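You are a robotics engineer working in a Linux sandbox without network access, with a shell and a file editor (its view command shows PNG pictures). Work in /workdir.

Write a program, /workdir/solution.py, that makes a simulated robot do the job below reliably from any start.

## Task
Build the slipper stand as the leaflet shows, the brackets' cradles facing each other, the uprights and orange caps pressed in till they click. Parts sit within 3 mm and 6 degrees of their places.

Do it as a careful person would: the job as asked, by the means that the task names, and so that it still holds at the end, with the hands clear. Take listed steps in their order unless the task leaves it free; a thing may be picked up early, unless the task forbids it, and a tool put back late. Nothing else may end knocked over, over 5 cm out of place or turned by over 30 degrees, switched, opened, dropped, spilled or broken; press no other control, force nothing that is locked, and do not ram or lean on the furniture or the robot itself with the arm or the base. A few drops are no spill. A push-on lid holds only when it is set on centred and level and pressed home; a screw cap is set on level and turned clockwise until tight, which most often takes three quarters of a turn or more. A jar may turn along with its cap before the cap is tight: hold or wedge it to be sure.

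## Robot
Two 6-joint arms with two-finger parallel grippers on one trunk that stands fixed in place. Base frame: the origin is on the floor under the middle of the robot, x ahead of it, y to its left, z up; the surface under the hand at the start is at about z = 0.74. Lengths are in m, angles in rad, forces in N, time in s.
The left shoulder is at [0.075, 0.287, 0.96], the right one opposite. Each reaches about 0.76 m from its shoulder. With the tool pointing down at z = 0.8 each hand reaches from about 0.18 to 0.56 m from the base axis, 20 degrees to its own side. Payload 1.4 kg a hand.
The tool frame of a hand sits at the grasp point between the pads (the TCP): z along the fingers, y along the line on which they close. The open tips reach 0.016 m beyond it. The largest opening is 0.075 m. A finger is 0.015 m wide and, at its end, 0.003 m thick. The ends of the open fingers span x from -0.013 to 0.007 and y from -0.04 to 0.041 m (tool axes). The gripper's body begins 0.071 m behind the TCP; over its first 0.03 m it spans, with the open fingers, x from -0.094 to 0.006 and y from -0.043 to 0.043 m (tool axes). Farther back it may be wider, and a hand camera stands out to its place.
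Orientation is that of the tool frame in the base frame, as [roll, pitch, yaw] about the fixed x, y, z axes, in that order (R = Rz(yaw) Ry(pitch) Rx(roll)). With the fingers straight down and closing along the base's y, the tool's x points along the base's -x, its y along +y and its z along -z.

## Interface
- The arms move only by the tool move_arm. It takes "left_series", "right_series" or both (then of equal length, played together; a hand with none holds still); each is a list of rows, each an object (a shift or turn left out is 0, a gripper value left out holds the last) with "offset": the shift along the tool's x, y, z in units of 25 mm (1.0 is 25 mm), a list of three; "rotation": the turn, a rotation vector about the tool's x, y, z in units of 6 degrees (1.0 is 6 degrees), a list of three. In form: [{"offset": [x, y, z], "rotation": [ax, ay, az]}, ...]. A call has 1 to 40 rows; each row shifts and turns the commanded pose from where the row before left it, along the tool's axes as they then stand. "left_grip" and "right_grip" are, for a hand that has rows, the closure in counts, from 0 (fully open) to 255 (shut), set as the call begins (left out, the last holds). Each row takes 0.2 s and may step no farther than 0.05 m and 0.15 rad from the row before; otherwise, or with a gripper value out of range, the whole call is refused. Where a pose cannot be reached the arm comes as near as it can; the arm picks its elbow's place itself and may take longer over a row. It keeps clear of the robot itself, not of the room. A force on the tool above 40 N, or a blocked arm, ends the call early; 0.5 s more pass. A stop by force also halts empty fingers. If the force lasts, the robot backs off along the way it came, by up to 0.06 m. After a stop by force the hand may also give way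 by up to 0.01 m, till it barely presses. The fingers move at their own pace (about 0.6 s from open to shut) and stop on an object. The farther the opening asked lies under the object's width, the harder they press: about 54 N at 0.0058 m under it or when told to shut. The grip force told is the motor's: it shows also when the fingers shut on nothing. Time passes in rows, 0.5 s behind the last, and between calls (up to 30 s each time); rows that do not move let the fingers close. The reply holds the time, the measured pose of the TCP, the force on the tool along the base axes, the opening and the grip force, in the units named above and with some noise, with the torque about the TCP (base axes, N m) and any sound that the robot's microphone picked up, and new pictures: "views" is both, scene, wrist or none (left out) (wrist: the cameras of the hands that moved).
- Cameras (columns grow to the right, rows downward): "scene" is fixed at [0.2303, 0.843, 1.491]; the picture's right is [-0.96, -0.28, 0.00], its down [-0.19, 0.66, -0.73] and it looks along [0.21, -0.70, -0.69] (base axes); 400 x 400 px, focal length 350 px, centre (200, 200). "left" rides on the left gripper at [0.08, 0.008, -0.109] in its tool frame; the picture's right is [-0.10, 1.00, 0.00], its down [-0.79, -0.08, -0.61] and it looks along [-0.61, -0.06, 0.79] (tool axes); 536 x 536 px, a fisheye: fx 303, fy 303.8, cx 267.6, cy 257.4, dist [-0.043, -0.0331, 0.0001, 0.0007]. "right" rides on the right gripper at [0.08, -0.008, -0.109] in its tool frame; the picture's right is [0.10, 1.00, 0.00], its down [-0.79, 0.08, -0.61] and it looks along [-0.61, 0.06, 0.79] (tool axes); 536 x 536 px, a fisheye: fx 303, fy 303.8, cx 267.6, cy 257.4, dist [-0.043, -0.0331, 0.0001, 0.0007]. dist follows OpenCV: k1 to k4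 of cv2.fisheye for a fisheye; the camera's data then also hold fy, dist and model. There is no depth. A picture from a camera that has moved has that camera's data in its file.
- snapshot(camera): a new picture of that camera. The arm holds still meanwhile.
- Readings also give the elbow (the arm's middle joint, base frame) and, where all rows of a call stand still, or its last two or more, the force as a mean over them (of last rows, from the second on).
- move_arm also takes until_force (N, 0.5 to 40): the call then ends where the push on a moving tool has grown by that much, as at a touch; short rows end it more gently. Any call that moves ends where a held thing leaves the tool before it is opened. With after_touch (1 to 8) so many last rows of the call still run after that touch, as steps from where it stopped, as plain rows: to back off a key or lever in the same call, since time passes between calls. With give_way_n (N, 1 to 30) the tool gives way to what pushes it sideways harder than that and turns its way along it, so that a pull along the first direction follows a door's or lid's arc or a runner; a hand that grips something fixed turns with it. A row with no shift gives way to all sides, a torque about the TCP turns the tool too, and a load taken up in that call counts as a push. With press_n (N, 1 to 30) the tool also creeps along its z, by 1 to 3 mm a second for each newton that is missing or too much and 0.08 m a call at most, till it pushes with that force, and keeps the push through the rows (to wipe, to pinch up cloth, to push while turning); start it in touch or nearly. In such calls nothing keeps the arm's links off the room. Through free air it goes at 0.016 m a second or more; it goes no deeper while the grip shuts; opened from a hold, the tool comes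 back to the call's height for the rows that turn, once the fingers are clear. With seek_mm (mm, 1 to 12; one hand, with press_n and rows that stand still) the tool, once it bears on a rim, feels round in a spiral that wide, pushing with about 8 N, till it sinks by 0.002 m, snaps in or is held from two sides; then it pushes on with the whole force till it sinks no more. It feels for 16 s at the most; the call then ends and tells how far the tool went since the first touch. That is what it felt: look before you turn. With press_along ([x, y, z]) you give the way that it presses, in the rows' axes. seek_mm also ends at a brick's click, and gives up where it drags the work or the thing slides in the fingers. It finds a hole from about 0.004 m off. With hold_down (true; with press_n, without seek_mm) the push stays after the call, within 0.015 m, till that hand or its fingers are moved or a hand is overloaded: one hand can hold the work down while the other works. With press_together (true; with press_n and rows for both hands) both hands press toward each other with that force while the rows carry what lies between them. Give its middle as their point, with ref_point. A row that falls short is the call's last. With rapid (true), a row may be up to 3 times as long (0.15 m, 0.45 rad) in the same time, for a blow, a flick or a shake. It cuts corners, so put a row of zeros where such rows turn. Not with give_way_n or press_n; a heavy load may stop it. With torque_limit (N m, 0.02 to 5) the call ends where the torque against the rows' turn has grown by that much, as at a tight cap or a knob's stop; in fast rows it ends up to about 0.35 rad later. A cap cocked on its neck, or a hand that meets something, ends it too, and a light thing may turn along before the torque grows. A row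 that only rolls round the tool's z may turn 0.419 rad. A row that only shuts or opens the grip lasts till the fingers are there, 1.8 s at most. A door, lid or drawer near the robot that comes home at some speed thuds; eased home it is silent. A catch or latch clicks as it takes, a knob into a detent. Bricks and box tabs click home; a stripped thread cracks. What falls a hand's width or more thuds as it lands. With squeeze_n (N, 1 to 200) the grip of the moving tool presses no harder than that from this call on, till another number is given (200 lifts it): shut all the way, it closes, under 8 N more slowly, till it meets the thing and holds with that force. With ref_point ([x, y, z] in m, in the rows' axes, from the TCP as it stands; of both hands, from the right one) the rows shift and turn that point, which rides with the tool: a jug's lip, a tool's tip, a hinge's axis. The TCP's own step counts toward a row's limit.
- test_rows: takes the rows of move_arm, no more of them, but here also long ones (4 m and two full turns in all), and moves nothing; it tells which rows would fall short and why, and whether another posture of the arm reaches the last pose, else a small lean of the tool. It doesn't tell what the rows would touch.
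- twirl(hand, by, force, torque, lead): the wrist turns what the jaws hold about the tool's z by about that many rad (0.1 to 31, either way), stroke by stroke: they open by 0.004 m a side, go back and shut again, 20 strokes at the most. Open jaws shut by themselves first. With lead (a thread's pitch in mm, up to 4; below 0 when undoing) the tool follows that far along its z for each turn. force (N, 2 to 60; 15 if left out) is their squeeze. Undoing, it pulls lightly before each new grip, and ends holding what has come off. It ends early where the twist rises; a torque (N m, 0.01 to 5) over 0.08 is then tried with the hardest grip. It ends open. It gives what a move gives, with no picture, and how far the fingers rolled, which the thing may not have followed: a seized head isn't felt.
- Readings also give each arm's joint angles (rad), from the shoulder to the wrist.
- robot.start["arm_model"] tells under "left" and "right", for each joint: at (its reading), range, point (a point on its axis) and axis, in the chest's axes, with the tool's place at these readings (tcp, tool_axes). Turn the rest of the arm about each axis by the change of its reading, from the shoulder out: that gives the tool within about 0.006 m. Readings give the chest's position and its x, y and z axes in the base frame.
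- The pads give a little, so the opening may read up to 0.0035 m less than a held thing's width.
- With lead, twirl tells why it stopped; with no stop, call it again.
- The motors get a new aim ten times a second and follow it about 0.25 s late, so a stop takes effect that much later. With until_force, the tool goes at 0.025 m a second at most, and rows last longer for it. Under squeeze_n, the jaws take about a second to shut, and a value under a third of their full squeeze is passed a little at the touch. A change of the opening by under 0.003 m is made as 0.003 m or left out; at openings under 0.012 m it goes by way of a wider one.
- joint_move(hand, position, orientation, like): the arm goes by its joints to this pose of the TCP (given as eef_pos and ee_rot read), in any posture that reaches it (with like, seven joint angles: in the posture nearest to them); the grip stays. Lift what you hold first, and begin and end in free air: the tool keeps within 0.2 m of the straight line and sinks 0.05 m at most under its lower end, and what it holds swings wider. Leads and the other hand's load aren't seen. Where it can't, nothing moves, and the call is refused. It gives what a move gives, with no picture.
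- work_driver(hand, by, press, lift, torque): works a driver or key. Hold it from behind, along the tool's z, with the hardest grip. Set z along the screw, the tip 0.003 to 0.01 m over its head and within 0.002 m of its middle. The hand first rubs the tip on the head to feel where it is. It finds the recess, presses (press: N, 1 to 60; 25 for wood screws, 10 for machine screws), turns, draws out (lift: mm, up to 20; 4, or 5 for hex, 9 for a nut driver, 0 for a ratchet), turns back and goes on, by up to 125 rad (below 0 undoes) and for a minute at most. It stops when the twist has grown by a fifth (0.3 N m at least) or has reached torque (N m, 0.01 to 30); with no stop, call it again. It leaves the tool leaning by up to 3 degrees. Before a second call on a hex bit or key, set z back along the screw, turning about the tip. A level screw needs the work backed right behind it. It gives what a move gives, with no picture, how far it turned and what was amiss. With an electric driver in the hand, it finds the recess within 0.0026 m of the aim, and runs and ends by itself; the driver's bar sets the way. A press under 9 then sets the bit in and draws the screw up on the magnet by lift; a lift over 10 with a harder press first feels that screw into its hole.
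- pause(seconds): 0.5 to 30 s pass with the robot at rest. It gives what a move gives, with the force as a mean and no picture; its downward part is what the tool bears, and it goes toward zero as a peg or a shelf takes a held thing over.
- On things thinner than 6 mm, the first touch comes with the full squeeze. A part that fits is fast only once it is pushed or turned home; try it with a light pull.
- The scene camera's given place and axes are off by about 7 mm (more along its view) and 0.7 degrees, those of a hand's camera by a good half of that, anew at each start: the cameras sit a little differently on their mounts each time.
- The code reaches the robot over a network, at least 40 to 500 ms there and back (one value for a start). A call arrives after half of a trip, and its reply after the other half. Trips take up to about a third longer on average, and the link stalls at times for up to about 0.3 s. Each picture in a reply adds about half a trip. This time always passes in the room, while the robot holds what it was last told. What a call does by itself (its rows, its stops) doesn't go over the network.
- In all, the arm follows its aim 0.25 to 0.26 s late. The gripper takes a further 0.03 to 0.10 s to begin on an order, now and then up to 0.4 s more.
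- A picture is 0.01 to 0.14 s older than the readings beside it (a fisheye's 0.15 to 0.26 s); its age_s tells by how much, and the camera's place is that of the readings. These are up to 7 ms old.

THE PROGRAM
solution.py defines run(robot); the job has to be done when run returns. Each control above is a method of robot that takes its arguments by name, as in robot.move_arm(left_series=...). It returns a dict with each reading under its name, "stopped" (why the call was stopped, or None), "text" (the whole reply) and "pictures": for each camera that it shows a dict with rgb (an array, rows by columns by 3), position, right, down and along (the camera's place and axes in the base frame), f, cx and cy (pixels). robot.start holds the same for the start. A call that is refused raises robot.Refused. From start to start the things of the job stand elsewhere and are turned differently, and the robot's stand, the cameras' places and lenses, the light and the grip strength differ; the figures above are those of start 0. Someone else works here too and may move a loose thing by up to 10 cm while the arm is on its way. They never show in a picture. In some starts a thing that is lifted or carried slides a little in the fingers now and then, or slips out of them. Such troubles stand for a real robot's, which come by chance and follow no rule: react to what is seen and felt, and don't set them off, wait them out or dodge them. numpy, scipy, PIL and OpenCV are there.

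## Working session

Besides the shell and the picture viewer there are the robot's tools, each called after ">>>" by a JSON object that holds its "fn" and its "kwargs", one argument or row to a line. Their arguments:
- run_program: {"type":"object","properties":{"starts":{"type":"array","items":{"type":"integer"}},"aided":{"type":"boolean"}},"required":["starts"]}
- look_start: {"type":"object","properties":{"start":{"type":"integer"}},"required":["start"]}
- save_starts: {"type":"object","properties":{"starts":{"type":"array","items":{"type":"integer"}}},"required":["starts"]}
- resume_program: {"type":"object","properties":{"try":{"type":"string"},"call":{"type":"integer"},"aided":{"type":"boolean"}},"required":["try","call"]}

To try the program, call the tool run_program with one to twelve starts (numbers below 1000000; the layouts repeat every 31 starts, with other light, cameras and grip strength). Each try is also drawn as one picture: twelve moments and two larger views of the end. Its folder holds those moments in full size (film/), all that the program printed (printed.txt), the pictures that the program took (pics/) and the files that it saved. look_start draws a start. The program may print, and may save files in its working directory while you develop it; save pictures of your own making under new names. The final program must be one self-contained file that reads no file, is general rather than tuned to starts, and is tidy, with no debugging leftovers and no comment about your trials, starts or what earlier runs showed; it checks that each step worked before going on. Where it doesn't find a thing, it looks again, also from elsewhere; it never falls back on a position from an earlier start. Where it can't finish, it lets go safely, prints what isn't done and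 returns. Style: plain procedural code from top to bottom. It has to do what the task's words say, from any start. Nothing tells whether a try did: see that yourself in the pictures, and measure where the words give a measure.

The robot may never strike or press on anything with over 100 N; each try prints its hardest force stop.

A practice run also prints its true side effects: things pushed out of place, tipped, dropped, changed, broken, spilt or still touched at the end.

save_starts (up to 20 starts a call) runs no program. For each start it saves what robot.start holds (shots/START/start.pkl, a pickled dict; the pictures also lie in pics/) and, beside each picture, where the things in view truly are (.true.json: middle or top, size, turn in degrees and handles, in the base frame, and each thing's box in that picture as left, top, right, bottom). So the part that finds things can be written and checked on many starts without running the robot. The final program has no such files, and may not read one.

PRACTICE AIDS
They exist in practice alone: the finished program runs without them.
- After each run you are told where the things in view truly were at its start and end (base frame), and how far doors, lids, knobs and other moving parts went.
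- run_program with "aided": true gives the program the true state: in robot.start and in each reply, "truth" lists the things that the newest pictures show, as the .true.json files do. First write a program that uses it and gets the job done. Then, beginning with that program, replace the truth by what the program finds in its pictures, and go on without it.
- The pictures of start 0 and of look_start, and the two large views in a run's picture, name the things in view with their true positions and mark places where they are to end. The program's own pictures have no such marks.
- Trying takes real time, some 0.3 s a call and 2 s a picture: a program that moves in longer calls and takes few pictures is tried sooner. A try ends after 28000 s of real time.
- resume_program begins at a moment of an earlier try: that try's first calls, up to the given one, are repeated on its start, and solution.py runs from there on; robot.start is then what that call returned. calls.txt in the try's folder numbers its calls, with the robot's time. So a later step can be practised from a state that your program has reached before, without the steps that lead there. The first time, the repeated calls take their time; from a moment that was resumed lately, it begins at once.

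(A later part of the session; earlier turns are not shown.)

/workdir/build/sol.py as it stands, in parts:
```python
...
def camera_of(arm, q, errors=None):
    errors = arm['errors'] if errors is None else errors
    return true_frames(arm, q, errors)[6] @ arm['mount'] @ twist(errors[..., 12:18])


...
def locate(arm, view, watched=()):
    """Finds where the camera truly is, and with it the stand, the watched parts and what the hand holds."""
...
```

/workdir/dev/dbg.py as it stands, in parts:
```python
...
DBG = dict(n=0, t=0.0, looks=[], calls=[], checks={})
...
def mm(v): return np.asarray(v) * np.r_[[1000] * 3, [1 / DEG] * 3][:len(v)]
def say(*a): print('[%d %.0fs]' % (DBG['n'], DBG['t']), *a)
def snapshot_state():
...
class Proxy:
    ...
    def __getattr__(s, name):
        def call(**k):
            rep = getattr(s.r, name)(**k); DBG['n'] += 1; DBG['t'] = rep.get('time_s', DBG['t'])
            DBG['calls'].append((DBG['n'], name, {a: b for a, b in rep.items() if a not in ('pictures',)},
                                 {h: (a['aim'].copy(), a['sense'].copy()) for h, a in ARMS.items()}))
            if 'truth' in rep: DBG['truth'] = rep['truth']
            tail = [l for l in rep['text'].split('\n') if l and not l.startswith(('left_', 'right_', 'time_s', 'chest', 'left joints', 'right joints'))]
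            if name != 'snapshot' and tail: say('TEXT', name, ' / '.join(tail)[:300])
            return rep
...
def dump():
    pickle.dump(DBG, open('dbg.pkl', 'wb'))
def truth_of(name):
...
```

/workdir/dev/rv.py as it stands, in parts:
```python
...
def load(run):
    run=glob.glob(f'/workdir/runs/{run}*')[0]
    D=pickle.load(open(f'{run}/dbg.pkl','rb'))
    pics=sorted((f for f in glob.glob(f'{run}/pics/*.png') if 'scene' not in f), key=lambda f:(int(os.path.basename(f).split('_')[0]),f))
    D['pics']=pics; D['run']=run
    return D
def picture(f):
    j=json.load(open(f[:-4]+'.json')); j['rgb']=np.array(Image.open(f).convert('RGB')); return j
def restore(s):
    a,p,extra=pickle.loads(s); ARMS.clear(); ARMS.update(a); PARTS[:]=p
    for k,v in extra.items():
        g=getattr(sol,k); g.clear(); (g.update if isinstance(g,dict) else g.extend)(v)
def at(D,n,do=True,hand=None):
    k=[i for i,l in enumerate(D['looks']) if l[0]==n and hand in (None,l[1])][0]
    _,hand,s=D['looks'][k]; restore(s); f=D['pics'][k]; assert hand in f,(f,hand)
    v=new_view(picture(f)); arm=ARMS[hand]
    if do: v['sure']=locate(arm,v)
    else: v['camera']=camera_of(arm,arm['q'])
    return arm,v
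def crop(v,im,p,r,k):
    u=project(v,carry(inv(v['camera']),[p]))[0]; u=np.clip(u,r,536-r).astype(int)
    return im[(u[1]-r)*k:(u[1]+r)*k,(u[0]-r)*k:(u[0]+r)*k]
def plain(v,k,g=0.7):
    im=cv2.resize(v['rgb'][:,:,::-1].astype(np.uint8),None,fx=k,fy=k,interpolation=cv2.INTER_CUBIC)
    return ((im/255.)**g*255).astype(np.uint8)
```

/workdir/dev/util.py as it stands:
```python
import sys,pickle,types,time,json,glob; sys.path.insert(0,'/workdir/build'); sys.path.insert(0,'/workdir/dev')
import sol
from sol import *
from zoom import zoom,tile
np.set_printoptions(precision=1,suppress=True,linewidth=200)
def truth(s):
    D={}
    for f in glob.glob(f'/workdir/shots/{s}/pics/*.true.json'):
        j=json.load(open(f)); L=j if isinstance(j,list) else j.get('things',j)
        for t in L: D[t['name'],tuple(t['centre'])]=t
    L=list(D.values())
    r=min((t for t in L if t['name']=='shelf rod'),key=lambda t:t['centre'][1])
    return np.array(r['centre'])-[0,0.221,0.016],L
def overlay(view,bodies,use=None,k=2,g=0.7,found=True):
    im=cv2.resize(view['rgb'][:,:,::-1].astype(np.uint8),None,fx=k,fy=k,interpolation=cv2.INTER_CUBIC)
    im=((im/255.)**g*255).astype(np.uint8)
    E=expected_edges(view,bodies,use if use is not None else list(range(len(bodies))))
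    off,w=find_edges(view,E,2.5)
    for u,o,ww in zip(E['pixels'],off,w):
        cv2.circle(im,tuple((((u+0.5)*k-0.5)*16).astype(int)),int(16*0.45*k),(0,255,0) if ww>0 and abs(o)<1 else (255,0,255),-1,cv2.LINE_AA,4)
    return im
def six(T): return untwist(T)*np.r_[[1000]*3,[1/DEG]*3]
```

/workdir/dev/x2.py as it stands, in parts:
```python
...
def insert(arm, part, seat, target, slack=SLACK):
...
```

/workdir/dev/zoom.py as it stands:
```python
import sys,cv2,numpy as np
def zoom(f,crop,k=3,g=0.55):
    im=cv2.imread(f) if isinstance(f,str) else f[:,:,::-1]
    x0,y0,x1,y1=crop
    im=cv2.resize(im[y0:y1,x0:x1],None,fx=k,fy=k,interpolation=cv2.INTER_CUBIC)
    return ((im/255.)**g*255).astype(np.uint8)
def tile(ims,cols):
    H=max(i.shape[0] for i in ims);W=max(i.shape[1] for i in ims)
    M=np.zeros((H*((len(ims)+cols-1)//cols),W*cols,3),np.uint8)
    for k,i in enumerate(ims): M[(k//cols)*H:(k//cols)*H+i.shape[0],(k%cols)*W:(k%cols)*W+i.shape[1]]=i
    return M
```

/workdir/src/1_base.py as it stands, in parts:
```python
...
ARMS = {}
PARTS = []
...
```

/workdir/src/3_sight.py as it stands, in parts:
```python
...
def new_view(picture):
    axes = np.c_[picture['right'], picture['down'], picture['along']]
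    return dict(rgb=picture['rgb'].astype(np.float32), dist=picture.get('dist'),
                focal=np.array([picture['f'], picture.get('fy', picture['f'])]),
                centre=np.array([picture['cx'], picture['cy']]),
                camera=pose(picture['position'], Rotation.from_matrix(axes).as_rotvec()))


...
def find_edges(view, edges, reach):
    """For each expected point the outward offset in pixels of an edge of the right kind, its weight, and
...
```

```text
[23 76s] errors [19.2 29.9 -1.7 -6.5 -4.1 24.7 27.8  9.  -8.1 50.  67.7 -3.3 -0.8 -0.  -4.  -3.5 -3.9  0.7  1.8  1.  -0.8 -3.1 -0.8 -1. ] lag [ -8.3 -21.6 -17.1 -24.2 -17.  -15.6   5.4  23.7  17.   19.8  15.9  13.9]

start 22: the program ran to its end; ended at 98 s after 26 calls; force stops 0; side effects: none; picture: runs/009_start22/film.png
truly, at the start (base frame, m): side bracket middle [0.555, -0.206, 0.772], turned -90.0 degrees; side bracket middle [0.555, -0.264, 0.772], turned 90.0 degrees; shelf rod middle [0.52, 0.231, 0.768], turned 0.0 degrees; shelf rod middle [0.52, 0.286, 0.768], turned 0.0 degrees; shelf rod middle [0.52, 0.341, 0.768], turned 0.0 degrees; shelf rod middle [0.52, 0.396, 0.768], turned 0.0 degrees; upright tube middle [0.555, -0.335, 0.827], turned -90.0 degrees; upright tube middle [0.555, -0.395, 0.827], turned -90.0 degrees; upright tube middle [0.635, -0.335, 0.827], turned -90.0 degrees; upright tube middle [0.635, -0.395, 0.827], turned -90.0 degrees; corner cap middle [0.419, -0.235, 0.764], turned 115.0 degrees; corner cap middle [0.469, -0.399, 0.764], turned 102.0 degrees; corner cap middle [0.475, -0.332, 0.764], turned -5.0 degrees; corner cap middle [0.373, -0.384, 0.764], turned -124.0 degrees
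truly, at the end (base frame, m): side bracket middle [0.555, -0.206, 0.772], turned -90.0 degrees; side bracket middle [0.555, -0.264, 0.772], turned 90.0 degrees; shelf rod middle [0.52, 0.231, 0.768], turned 0.0 degrees; shelf rod middle [0.52, 0.286, 0.768], turned 0.0 degrees; shelf rod middle [0.52, 0.341, 0.768], turned 0.0 degrees; shelf rod middle [0.52, 0.396, 0.768], turned 0.0 degrees; upright tube middle [0.555, -0.335, 0.827], turned -90.0 degrees; upright tube middle [0.555, -0.395, 0.827], turned -90.0 degrees; upright tube middle [0.635, -0.335, 0.827], turned -90.0 degrees; upright tube middle [0.635, -0.395, 0.827], turned -90.0 degrees; corner cap middle [0.419, -0.235, 0.764], turned 115.0 degrees; corner cap middle [0.469, -0.399, 0.764], turned 102.0 degrees; corner cap middle [0.475, -0.332, 0.764], turned -5.0 degrees; corner cap middle [0.373, -0.384, 0.764], turned -124.0 degrees; slipper stand bottom middle [0.55, 0.01, 0.775], turned -90.0 degrees; slipper stand board middle [0.52, 0.01, 0.755], turned -90.0 degrees
[0 0s] board [540.  15. 752.   0.   0.   0.] 0.87427187
[1 4s] parked True
[2 8s] parked True
[3 8s] board [540.  15. 752.   0.   0.   0.] 0.8519324
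[4 18s] travel 0.9 True [-2.5 -2.5  1.  -0.6  0.6  0. ]
[5 18s] look left True 215/344 jump [ 17.7 -10.9 -11.4] stand [-0.6  0.  -0. ]
[5 18s] mount [ 0.3  0.4 11.1 -2.2  0.9 -1.4]
[7 30s] travel 0.4 True [ 1.1  0.7 -1.5  0.2 -0.1 -0.2]
[8 30s] look left True 107/229 jump [3.2 7.5 0.5] stand [ 0.4  0.3 -0. ]
[8 30s] mount [-0.   1.3 11.3  8.1  3.1 -2.5]
[9 35s] travel 0.2 True [ 1.3  0.7 -0.1 -0.  -0.6  0.6]
[10 35s] look left True 218/394 jump [ 5.2  5.9 -1.1] stand [-0.4 -0.3  0.5]
[10 35s] mount [-0.2  0.9 11.2  4.2  4.5 -2. ]
[12 48s] travel 1.4 True [ 1.6  0.8 -4.5  0.5  0.1 -0.2]
[13 48s] look left False 151/338 jump [-0. -0. -0.] stand [0. 0. 0.]
[13 48s] mount [-0.2  0.8 11.3  3.7  4.3 -2.3]
[16 68s] travel 1.0 True [ 3.   0.9 -0.3  0.3 -0.7  0.1]
[17 68s] look right True 297/387 jump [19.5  5.2  2.3] stand [ 0.   0.5 -0.2]
[17 68s] mount [-0.1  0.5 -3.7 -2.8  2.5  5.6]
[19 81s] travel 0.4 True [ 0.5 -0.   4.4 -0.1 -0.6  0.3]
[20 81s] look right True 291/387 jump [-1.2 -1.7 -0. ] stand [0.2 0.4 0.1]
[20 81s] mount [-0.5  0.6 -3.7 -1.6  5.1  6.3]
[21 87s] travel 1.0 True [-3.5 -2.  -1.3 -0.5  0.9  0. ]
[22 87s] look right True 249/275 jump [ 1.  -0.6  3. ] stand [-0.   0.1 -0. ]
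[22 87s] mount [-0.6  0.6 -3.8 -2.3  6.4  7.2]
[23 91s] travel 0.3 True [ 1.6 -0.7  6.4  0.4 -0.4 -0.2]
[24 91s] look right True 285/393 jump [ 1.1 -0.4 -1.6] stand [-0.1 -0.4 -0.3]
[24 91s] mount [-0.6  0.7 -3.9 -2.4  6.3  7.2]
[25 97s] travel 1.7 True [ 0.7  0.7 -1.9  0.1  0.  -0.1]
[26 97s] look right True 224/320 jump [-1.4  2.1 -1.6] stand [ 1.2 -0.9  0. ]
[26 97s] mount [-0.7  0.6 -3.9 -2.4  6.8  7.1]
[26 97s] errors [ 45.1  -3.1  10.4  33.2 -86.3 -30.   -6.2  38.7   8.6  85.5 -10.1 -18.3  -0.2   0.8  11.3   3.7   4.3  -2.3  -0.    0.   -0.   -0.   -0.    0. ] lag [ -7.7 -19.6 -27.  -14.  -17.9 -15.    8.2  31.1  17.   22.1  21.7  13.8]
[26 97s] errors [20.7  7.9 -1.4 -6.  -4.5  3.9 -1.   0.  -2.2 10.2 17.3 -2.4 -0.7  0.6 -3.9 -2.4  6.8  7.1  1.8  1.2  1.1  1.2 -0.9 -0.9] lag [ -6.7 -31.8 -18.9 -21.8 -22.1 -13.8   5.4  28.2  14.1  16.5  19.2  13.5]

start 24: the program ran to its end; ended at 77 s after 24 calls; force stops 0; side effects: none; picture: runs/009_start24/film.png
truly, at the start (base frame, m): side bracket middle [0.505, -0.106, 0.772], turned -90.0 degrees; side bracket middle [0.505, -0.164, 0.772], turned 90.0 degrees; shelf rod middle [0.47, 0.331, 0.768], turned 0.0 degrees; shelf rod middle [0.47, 0.386, 0.768], turned 0.0 degrees; shelf rod middle [0.47, 0.441, 0.768], turned 0.0 degrees; shelf rod middle [0.47, 0.496, 0.768], turned 0.0 degrees; upright tube middle [0.505, -0.235, 0.827], turned -90.0 degrees; upright tube middle [0.505, -0.295, 0.827], turned -90.0 degrees; upright tube middle [0.585, -0.235, 0.827], turned -90.0 degrees; upright tube middle [0.585, -0.295, 0.827], turned -90.0 degrees; corner cap middle [0.393, -0.226, 0.764], turned 1.0 degrees; corner cap middle [0.445, -0.208, 0.764], turned -154.0 degrees;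 corner cap middle [0.452, -0.307, 0.764], turned -23.0 degrees; corner cap middle [0.341, -0.196, 0.764], turned -155.0 degrees; slipper stand bottom middle [0.5, 0.11, 0.775], turned -90.0 degrees; slipper stand board middle [0.47, 0.11, 0.755], turned -90.0 degrees
truly, at the end (base frame, m): side bracket middle [0.505, -0.106, 0.772], turned -90.0 degrees; side bracket middle [0.505, -0.164, 0.772], turned 90.0 degrees; shelf rod middle [0.47, 0.331, 0.768], turned 0.0 degrees; shelf rod middle [0.47, 0.386, 0.768], turned 0.0 degrees; shelf rod middle [0.47, 0.441, 0.768], turned 0.0 degrees; shelf rod middle [0.47, 0.496, 0.768], turned 0.0 degrees; upright tube middle [0.505, -0.235, 0.827], turned -90.0 degrees; upright tube middle [0.505, -0.295, 0.827], turned -90.0 degrees; upright tube middle [0.585, -0.235, 0.827], turned -90.0 degrees; upright tube middle [0.585, -0.295, 0.827], turned -90.0 degrees; corner cap middle [0.445, -0.208, 0.764], turned -154.0 degrees; corner cap middle [0.452, -0.307, 0.764], turned -23.0 degrees; slipper stand bottom middle [0.5, 0.11, 0.775], turned -90.0 degrees; slipper stand leaflet middle [0.764, 0.02, 0.873], turned -88.0 degrees; slipper stand board middle [0.47, 0.11, 0.755], turned -90.0 degrees
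[0 0s] board [465. 105. 752.   0.   0.   0.] 0.5002533
[1 4s] parked True
[2 9s] parked True
[3 9s] board [475.   95.  752.    0.    0.    0.9] 0.6258495
[4 17s] travel 0.6 True [ 1.4 -0.9  1.5  0.1 -0.4 -0.4]
[5 17s] look left True 402/411 jump [  5.9 -13.    1.2] stand [ 0.3  0.1 -0. ]
[5 17s] mount [-0.3 -4.2 -0.2  2.7  1.2  2.7]
[6 23s] travel 0.4 True [-1.7 -0.6 -0.7  0.1  0.4  0.4]
[7 23s] look left True 236/256 jump [-3.9 -0.3 -0. ] stand [ 0.3 -0.5 -0. ]
[7 23s] mount [ 0.1 -4.1 -1.1  3.6  0.9  3.6]
[8 27s] travel 0.1 True [ 1.   0.2  0.9  0.1 -0.2 -0.3]
[9 27s] look left True 313/355 jump [1.9 0.8 0.2] stand [ 0.4 -0.8  0.1]
[9 27s] mount [ 0.  -4.2 -1.1  2.8  1.3  3.7]
[10 31s] travel 0.7 True [ 1.2 -0.6 -1.8  0.2  0.  -0.1]
[11 31s] look left True 318/347 jump [-1.9  0.8 -1.7] stand [-0.5 -0.2 -0.1]
[11 31s] mount [ 0.  -4.3 -1.1  2.   1.1  3.8]
[14 49s] travel 0.8 True [ 1.   0.3 -0.2  0.2 -0.2 -0.2]
[15 49s] look right True 376/461 jump [ 10.9 -16.3  -4. ] stand [0.3 1.6 0. ]
[15 49s] mount [ 2.4 -1.2  6.6 -1.1  2.9 -2.9]
[17 61s] travel 0.4 True [-0.3 -0.8  3.3 -0.3  0.   0.4]
[18 61s] look right True 268/391 jump [-2.2  2.6  0.8] stand [0.7 0.6 0.1]
[18 61s] mount [ 2.1 -1.6  6.6 -4.2  4.9 -4. ]
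[19 66s] travel 1.0 True [-0.6 -0.  -1.2  0.  -0.1 -0.3]
[20 66s] look right True 263/297 jump [-1.9  1.8 -1.6] stand [-0.3  0.2 -0. ]
[20 66s] mount [ 2.1 -1.5  6.6 -3.9  4.6 -4.1]
[21 71s] travel 0.3 True [ 2.   1.9  5.7  0.6 -0.5 -0.3]
[22 71s] look right True 277/359 jump [ 1.8 -1.4  0.9] stand [ 0.4  0.4 -0.2]
[22 71s] mount [ 2.1 -1.6  6.5 -4.7  4.5 -4.5]
[23 76s] travel 1.7 True [ 2.3  0.   0.9  0.2 -0.6 -0.4]
[24 76s] look right True 192/309 jump [-1.3  1.5 -0.7] stand [ 0.9 -1.4 -0. ]
[24 76s] mount [ 2.1 -1.6  6.6 -4.1  4.6 -4.6]
[24 76s] errors [  2.4 -15.6  -1.2   1.2   1.8  11.1   1.1  -7.4  -1.2  -6.8   4.7  19.4   0.   -4.3  -1.1   2.    1.1   3.8   0.    0.    0.    0.    0.   -0. ] lag [ -7.9 -18.3 -23.7 -20.7 -19.3 -16.7   3.8  28.6  16.2  20.3  12.2  13.1]
[24 76s] errors [ -7.4 -16.8   1.7  -6.6   4.    9.3   1.1   4.4  -2.2 -54.3   3.3 -13.6   2.1  -1.6   6.6  -4.1   4.6  -4.6   2.2   0.6   0.7   1.6   0.5  -3.6] lag [ -6.9 -30.1 -13.9 -20.4 -17.7 -13.7   6.9  24.4  12.4  17.   19.3  16.4]

start 26: the program ran to its end; ended at 72 s after 23 calls; force stops 0; side effects: none; picture: runs/009_start26/film.png
truly, at the start (base frame, m): side bracket middle [0.505, -0.156, 0.772], turned -90.0 degrees; side bracket middle [0.443, -0.311, 0.77], turned 178.0 degrees; shelf rod middle [0.47, 0.281, 0.768], turned 0.0 degrees; shelf rod middle [0.47, 0.336, 0.768], turned 0.0 degrees; shelf rod middle [0.47, 0.391, 0.768], turned 0.0 degrees; shelf rod middle [0.47, 0.446, 0.768], turned 0.0 degrees; upright tube middle [0.505, -0.285, 0.827], turned -90.0 degrees; upright tube middle [0.505, -0.345, 0.827], turned -90.0 degrees; upright tube middle [0.585, -0.285, 0.827], turned -90.0 degrees; upright tube middle [0.585, -0.345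, 0.827], turned -90.0 degrees; corner cap middle [0.533, -0.242, 0.764], turned 93.0 degrees; corner cap middle [0.541, -0.301, 0.764], turned -47.0 degrees; corner cap middle [0.38, -0.212, 0.764], turned 71.0 degrees; corner cap middle [0.506, -0.455, 0.751], turned -164.0 degrees; slipper stand bottom middle [0.5, 0.06, 0.775], turned -90.0 degrees; slipper stand board middle [0.47, 0.06, 0.755], turned -90.0 degrees
truly, at the end (base frame, m): side bracket middle [0.505, -0.156, 0.772], turned -90.0 degrees; side bracket middle [0.443, -0.311, 0.77], turned 178.0 degrees; shelf rod middle [0.47, 0.281, 0.768], turned 0.0 degrees; shelf rod middle [0.47, 0.336, 0.768], turned 0.0 degrees; shelf rod middle [0.47, 0.391, 0.768], turned 0.0 degrees; shelf rod middle [0.47, 0.446, 0.768], turned 0.0 degrees; upright tube middle [0.505, -0.285, 0.827], turned -90.0 degrees; upright tube middle [0.505, -0.345, 0.827], turned -90.0 degrees; upright tube middle [0.585, -0.285, 0.827], turned -90.0 degrees; upright tube middle [0.585, -0.345, 0.827], turned -90.0 degrees; corner cap middle [0.533, -0.242, 0.764], turned 93.0 degrees; corner cap middle [0.541, -0.301, 0.764], turned -47.0 degrees; corner cap middle [0.38, -0.212, 0.764], turned 71.0 degrees; corner cap middle [0.506, -0.455, 0.751], turned -164.0 degrees; slipper stand bottom middle [0.5, 0.06, 0.775], turned -90.0 degrees; slipper stand board middle [0.47, 0.06, 0.755], turned -90.0 degrees
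[0 0s] board [485.  45. 752.   0.   0.   0.] 0.83564734
[1 8s] parked True
[2 12s] parked True
[3 12s] board [485.  45. 752.   0.   0.   0.] 0.811805
[4 21s] travel 0.6 True [ 3.3  0.8  0.3  0.  -0.5  0. ]
[5 21s] look left True 411/431 jump [ 15.7 -13.2  -0.8] stand [ 0.2  0.1 -0. ]
[5 21s] mount [-0.3 -3.   0.5  0.6  1.5  3. ]
[6 26s] travel 0.4 True [-3.7 -0.3 -1.5 -0.   0.8  0.2]
[7 26s] look left True 232/252 jump [ 0.2 -2.1  1.1] stand [ 0.1 -0.5 -0. ]
[7 26s] mount [-0.4 -3.1  0.9 -0.3  1.5  3.5]
[8 30s] travel 0.2 True [-2.1  0.1  0.7  0.2  0.4 -0. ]
[9 30s] look left True 311/347 jump [ 1.9  1.1 -0.1] stand [ 0.5 -0.9  0.1]
[9 30s] mount [-0.4 -3.2  0.8 -1.3  2.   3.7]
[10 35s] travel 0.7 True [ 3.   0.5 -0.9 -0.1 -0.3 -0.2]
[11 35s] look left True 372/406 jump [-1.3 -2.2 -1.9] stand [-0.1  1.5 -0. ]
[11 35s] mount [-0.5 -3.3  0.8 -2.1  2.2  3.5]
[14 52s] travel 0.7 True [ 3.5  1.7  1.   0.4 -0.6  0.1]
[15 52s] look right True 398/468 jump [ 15.8 -16.3  -3.1] stand [-0.5  0.3 -0. ]
[15 52s] mount [ 0.8 -1.7  3.6  1.7  1.9  1.6]
[16 56s] travel 0.3 True [ 1.1 -0.7  4.7  0.1 -0.5 -0. ]
[17 56s] look right True 297/458 jump [-0.5  3.9 -0.1] stand [ 0.  -0.3  0.1]
[17 56s] mount [ 1.  -1.6  3.6  2.7  1.4  2.3]
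[18 63s] travel 0.7 True [-1.1  0.4  0.8 -0.4  0.3  0.3]
[19 63s] look right True 277/330 jump [ 0.5  0.3 -1. ] stand [-0.1  0.8  0. ]
[19 63s] mount [ 1.2 -1.6  3.7  3.6 -0.2  2.6]
[20 67s] travel 0.2 True [ 1.2 -0.8  2.1  0.3 -0.1 -0.5]
[21 67s] look right True 254/363 jump [ 0.3 -3.3 -1.6] stand [ 0.3  0.8 -0.1]
[21 67s] mount [ 1.2 -1.6  3.7  2.8 -0.3  2.7]
[22 72s] travel 0.8 True [ 0.6 -0.9 -2.8 -0.4  0.3  0.1]
[23 72s] look right True 308/387 jump [-1.6  2.8 -2.9] stand [ 0.2 -1.3  0.1]
[23 72s] mount [ 1.3 -1.6  3.6  2.7 -1.   2.8]
[23 72s] errors [ 13.4 -12.6  -0.9   1.2  -0.4   2.8  -1.2  -3.4  -5.2 -11.1  11.3  -2.7  -0.5  -3.3   0.8  -2.1   2.2   3.5  -0.    0.    0.   -0.    0.   -0. ] lag [ -5.4 -18.  -19.5 -21.6 -18.  -16.7   5.6  27.2  16.9  16.7  16.9  18.3]
[23 72s] errors [ 21.4 -10.4   3.8   8.8 -14.4   2.6 -16.4   2.5   2.4  16.9 -24.5  -2.    1.3  -1.6   3.6   2.7  -1.    2.8   2.2   2.6  -0.1  -4.3  -4.9  -0. ] lag [ -8.7 -24.2 -30.1 -15.2 -18.3 -13.4   5.5  29.8  13.1  21.9  19.7  12.9]

start 30: the program ran to its end; ended at 80 s after 24 calls; force stops 0; side effects: none; picture: runs/009_start30/film.png
truly, at the start (base frame, m): side bracket middle [0.505, -0.255, 0.772], turned -90.0 degrees; side bracket middle [0.581, -0.313, 0.77], turned 85.0 degrees; shelf rod middle [0.47, 0.181, 0.768], turned 0.0 degrees; shelf rod middle [0.47, 0.236, 0.768], turned 0.0 degrees; shelf rod middle [0.47, 0.291, 0.768], turned 0.0 degrees; shelf rod middle [0.47, 0.346, 0.768], turned 0.0 degrees; upright tube middle [0.505, -0.385, 0.827], turned -90.0 degrees; upright tube middle [0.505, -0.445, 0.827], turned -90.0 degrees; upright tube middle [0.585, -0.385, 0.827], turned -90.0 degrees; upright tube middle [0.585, -0.445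, 0.827], turned -90.0 degrees; corner cap middle [0.358, -0.422, 0.764], turned 47.0 degrees; corner cap middle [0.345, -0.325, 0.768], turned -90.0 degrees; corner cap middle [0.417, -0.335, 0.764], turned 60.0 degrees; corner cap middle [0.44, -0.387, 0.764], turned -112.0 degrees; slipper stand bottom middle [0.5, -0.04, 0.775], turned -90.0 degrees; slipper stand board middle [0.47, -0.04, 0.755], turned -90.0 degrees
truly, at the end (base frame, m): side bracket middle [0.505, -0.255, 0.772], turned -90.0 degrees; side bracket middle [0.581, -0.313, 0.77], turned 85.0 degrees; shelf rod middle [0.47, 0.181, 0.768], turned 0.0 degrees; shelf rod middle [0.47, 0.236, 0.768], turned 0.0 degrees; shelf rod middle [0.47, 0.291, 0.768], turned 0.0 degrees; shelf rod middle [0.47, 0.346, 0.768], turned 0.0 degrees; upright tube middle [0.505, -0.385, 0.827], turned -90.0 degrees; upright tube middle [0.505, -0.445, 0.827], turned -90.0 degrees; upright tube middle [0.585, -0.385, 0.827], turned -90.0 degrees; upright tube middle [0.585, -0.445, 0.827], turned -90.0 degrees; corner cap middle [0.358, -0.422, 0.764], turned 47.0 degrees; corner cap middle [0.345, -0.325, 0.768], turned -90.0 degrees; corner cap middle [0.417, -0.335, 0.764], turned 60.0 degrees; corner cap middle [0.44, -0.387, 0.764], turned -112.0 degrees; slipper stand bottom middle [0.5, -0.04, 0.775], turned -90.0 degrees; slipper stand board middle [0.47, -0.04, 0.755], turned -90.0 degrees
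[0 0s] board [465.  -20.  752.    0.    0.    0.9] 0.8899152
[1 9s] parked True
[2 13s] parked True
[3 13s] board [465.  -20.  752.    0.    0.    0.9] 0.7520741
[4 20s] travel 0.6 True [ 2.3  1.1  2.6  0.5 -0.5  0.1]
[5 20s] look left True 300/421 jump [-2.4 15.7  2. ] stand [-0.1 -0.6 -0. ]
[5 20s] mount [ 0.1  3.9  4.6 -3.4 -0.4  2. ]
[6 26s] travel 0.3 True [ 0.9 -0.9  1.  -0.1 -0.1 -0.4]
[7 26s] look left True 198/203 jump [-2.5 -1.  -2.1] stand [ 0.3  0.1 -0.1]
[7 26s] mount [-0.1  3.7  4.6 -5.1  1.4  2.9]
[8 30s] travel 0.2 True [-1.9  1.4 -2.1  0.2  0.5  0. ]
[9 30s] look left True 339/376 jump [ 3.   1.9 -3.9] stand [ 0.4 -0.3  0.1]
[9 30s] mount [-0.1  3.8  4.5 -4.6  1.   2.5]
[11 42s] travel 1.3 True [-0.9 -1.1 -3.2 -0.2  0.6  0. ]
[12 42s] look left True 178/322 jump [-2.   1.4 -2.7] stand [0.  0.1 0.1]
[12 42s] mount [ 0.   3.9  4.4 -3.8 -0.2  2.2]
[15 59s] travel 0.6 True [-0.2 -1.1  0.7 -0.2 -0.2  0. ]
[16 59s] look right True 337/434 jump [-6.9 10.8  0.5] stand [ 1.4  0.1 -0.2]
[16 59s] mount [ 1.4 -4.5 -0.6  2.8  2.8  3.3]
[17 63s] travel 0.3 True [ 0.   0.1 -0.8  0.1 -0.1  0.3]
[18 63s] look right False 172/443 jump [-0. -0. -0.] stand [0. 0. 0.]
[18 63s] mount [ 1.7 -4.6 -0.6  2.1  0.9  4.4]
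[19 71s] travel 0.8 True [-2.2 -0.  -1.9 -0.3  0.7  0.3]
[20 71s] look right True 261/349 jump [ 0.   4.  -1.9] stand [-0.   1.3  0.1]
[20 71s] mount [ 1.9 -4.9 -0.5 -1.1 -0.3  5.1]
[21 76s] travel 0.1 True [ 0.6  0.8 -1.1 -0.2 -0.  -0.1]
[22 76s] look right True 264/361 jump [ 4.6  0.9 -1.3] stand [ 0.4 -0.7 -0.4]
[22 76s] mount [ 1.9 -4.9 -0.5 -0.3 -0.1  5.1]
[23 80s] travel 0.5 True [ 1.8  0.6 -0.9 -0.  -0.2  0.2]
[24 80s] look right True 309/416 jump [-2.6  2.7 -2.9] stand [ 0.1 -1.4  0. ]
[24 80s] mount [ 1.8 -4.9 -0.5 -1.   0.2  5.2]
[24 80s] errors [-9.9 12.9  1.4 -2.1 -9.   9.8 14.   1.7 -2.8 -9.3 12.8 79.4  0.   3.9  4.4 -3.8 -0.2  2.2 -0.   0.   0.  -0.  -0.   0. ] lag [ -6.7 -15.7 -25.2 -15.7 -15.5 -12.5   8.9  28.9  13.5  24.1  17.5  15.5]
[24 80s] errors [  1.3  13.6   0.4  15.5   5.1   1.3   7.1   4.9 -24.8  41.9  -5.   12.1   1.8  -4.9  -0.5  -1.    0.2   5.2   1.8   2.5   1.   -0.7  -3.2   0.9] lag [ -6.9 -19.4 -16.  -19.7 -13.3 -16.1   9.6  26.8  14.4  19.1  17.8  15.3]
```

```bash
cd /workdir; ls runs
```

```text
002_start1
004_start1
005_start11
006_start24
007_start1
008_start1
009_start0
009_start11
009_start12
009_start14
009_start15
009_start2
009_start22
009_start24
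009_start26
009_start30
009_start8
009_start9
```

```bash
cd /workdir && python - <<'EOF'
p='dev/dbg.py'; s=open(p).read()
s=s.replace("def say(*a): print('[%d %.0fs]' % (DBG['n'], DBG['t']), *a)","LOG = []\ndef say(*a): LOG.append(' '.join(['[%d %.0fs]' % (DBG['n'], DBG['t'])] + [str(x) for x in a]))")
s=s.replace("    pickle.dump(DBG, open('dbg.pkl', 'wb'))","    pickle.dump(DBG, open('dbg.pkl', 'wb')); open('log.txt', 'w').write('\\n'.join(LOG) + '\\n')")
s=s.replace("'left joints', 'right joints'))]","'left joints', 'right joints', 'stops so far'))]")
open(p,'w').write(s)
p='dev/rv.py'; s=open(p).read()
a=s.index('def at('); b=s.index('def crop')
s=s[:a]+'''def at(D,n,do=True,hand=None):
    """n: call number, or (None,k) for the k-th look"""
    k=n[1] if isinstance(n,tuple) else [i for i,l in enumerate(D['looks']) if l[0]==n and hand in (None,l[1])][0]
    _,hand,s,w=D['looks'][k]; restore(s); f=D['pics'][k]; assert hand in f,(f,hand)
    v=new_view(picture(f)); arm=ARMS[hand]
    if do: v['sure']=locate(arm,v,[PARTS[i-1] for i in w])
    else: v['camera']=camera_of(arm,arm['q'])
    return arm,v
'''+s[b:]
s=s.replace("    D['pics']=pics;","    if len(pics)==len(D['looks'])+2: pics=pics[2:]\n    D['pics']=pics;")
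open(p,'w').write(s)
p='dev/util.py'; s=open(p).read()
s=s.replace("off,w=find_edges(view,E,2.5)","off,w,_=find_edges(view,E,2.5)")
open(p,'w').write(s)
EOF
cat > /tmp/a.py <<'EOF'
import sys; sys.path.insert(0,'/workdir/dev')
from rv import *
ims=[]
for run,k,p in (('009_start24',2,(-0.065,0.15,0.03)),('009_start24',3,(0.125,0.15,0.03)),('009_start11',7,(-0.06,-0.18,0.03)),('009_start24',7,(-0.06,-0.18,0.03)),('009_start2',8,(0.125,-0.16,0.03)),('009_start24',8,(0.125,-0.2,0.03))):
    D=load(run+'/'); arm,v=at(D,(None,k))
    ims.append(crop(v,plain(v,4,0.55),p,70,4))
cv2.imwrite('/workdir/v/a.png',tile(ims,3))
EOF
sed -i "s#glob.glob(f'/workdir/runs/{run}\*')\[0\]#glob.glob(f'/workdir/runs/{run}'+('' if run.endswith('/') else '*'))[0]#" dev/rv.py; python /tmp/a.py
```

```text
(no output)
```

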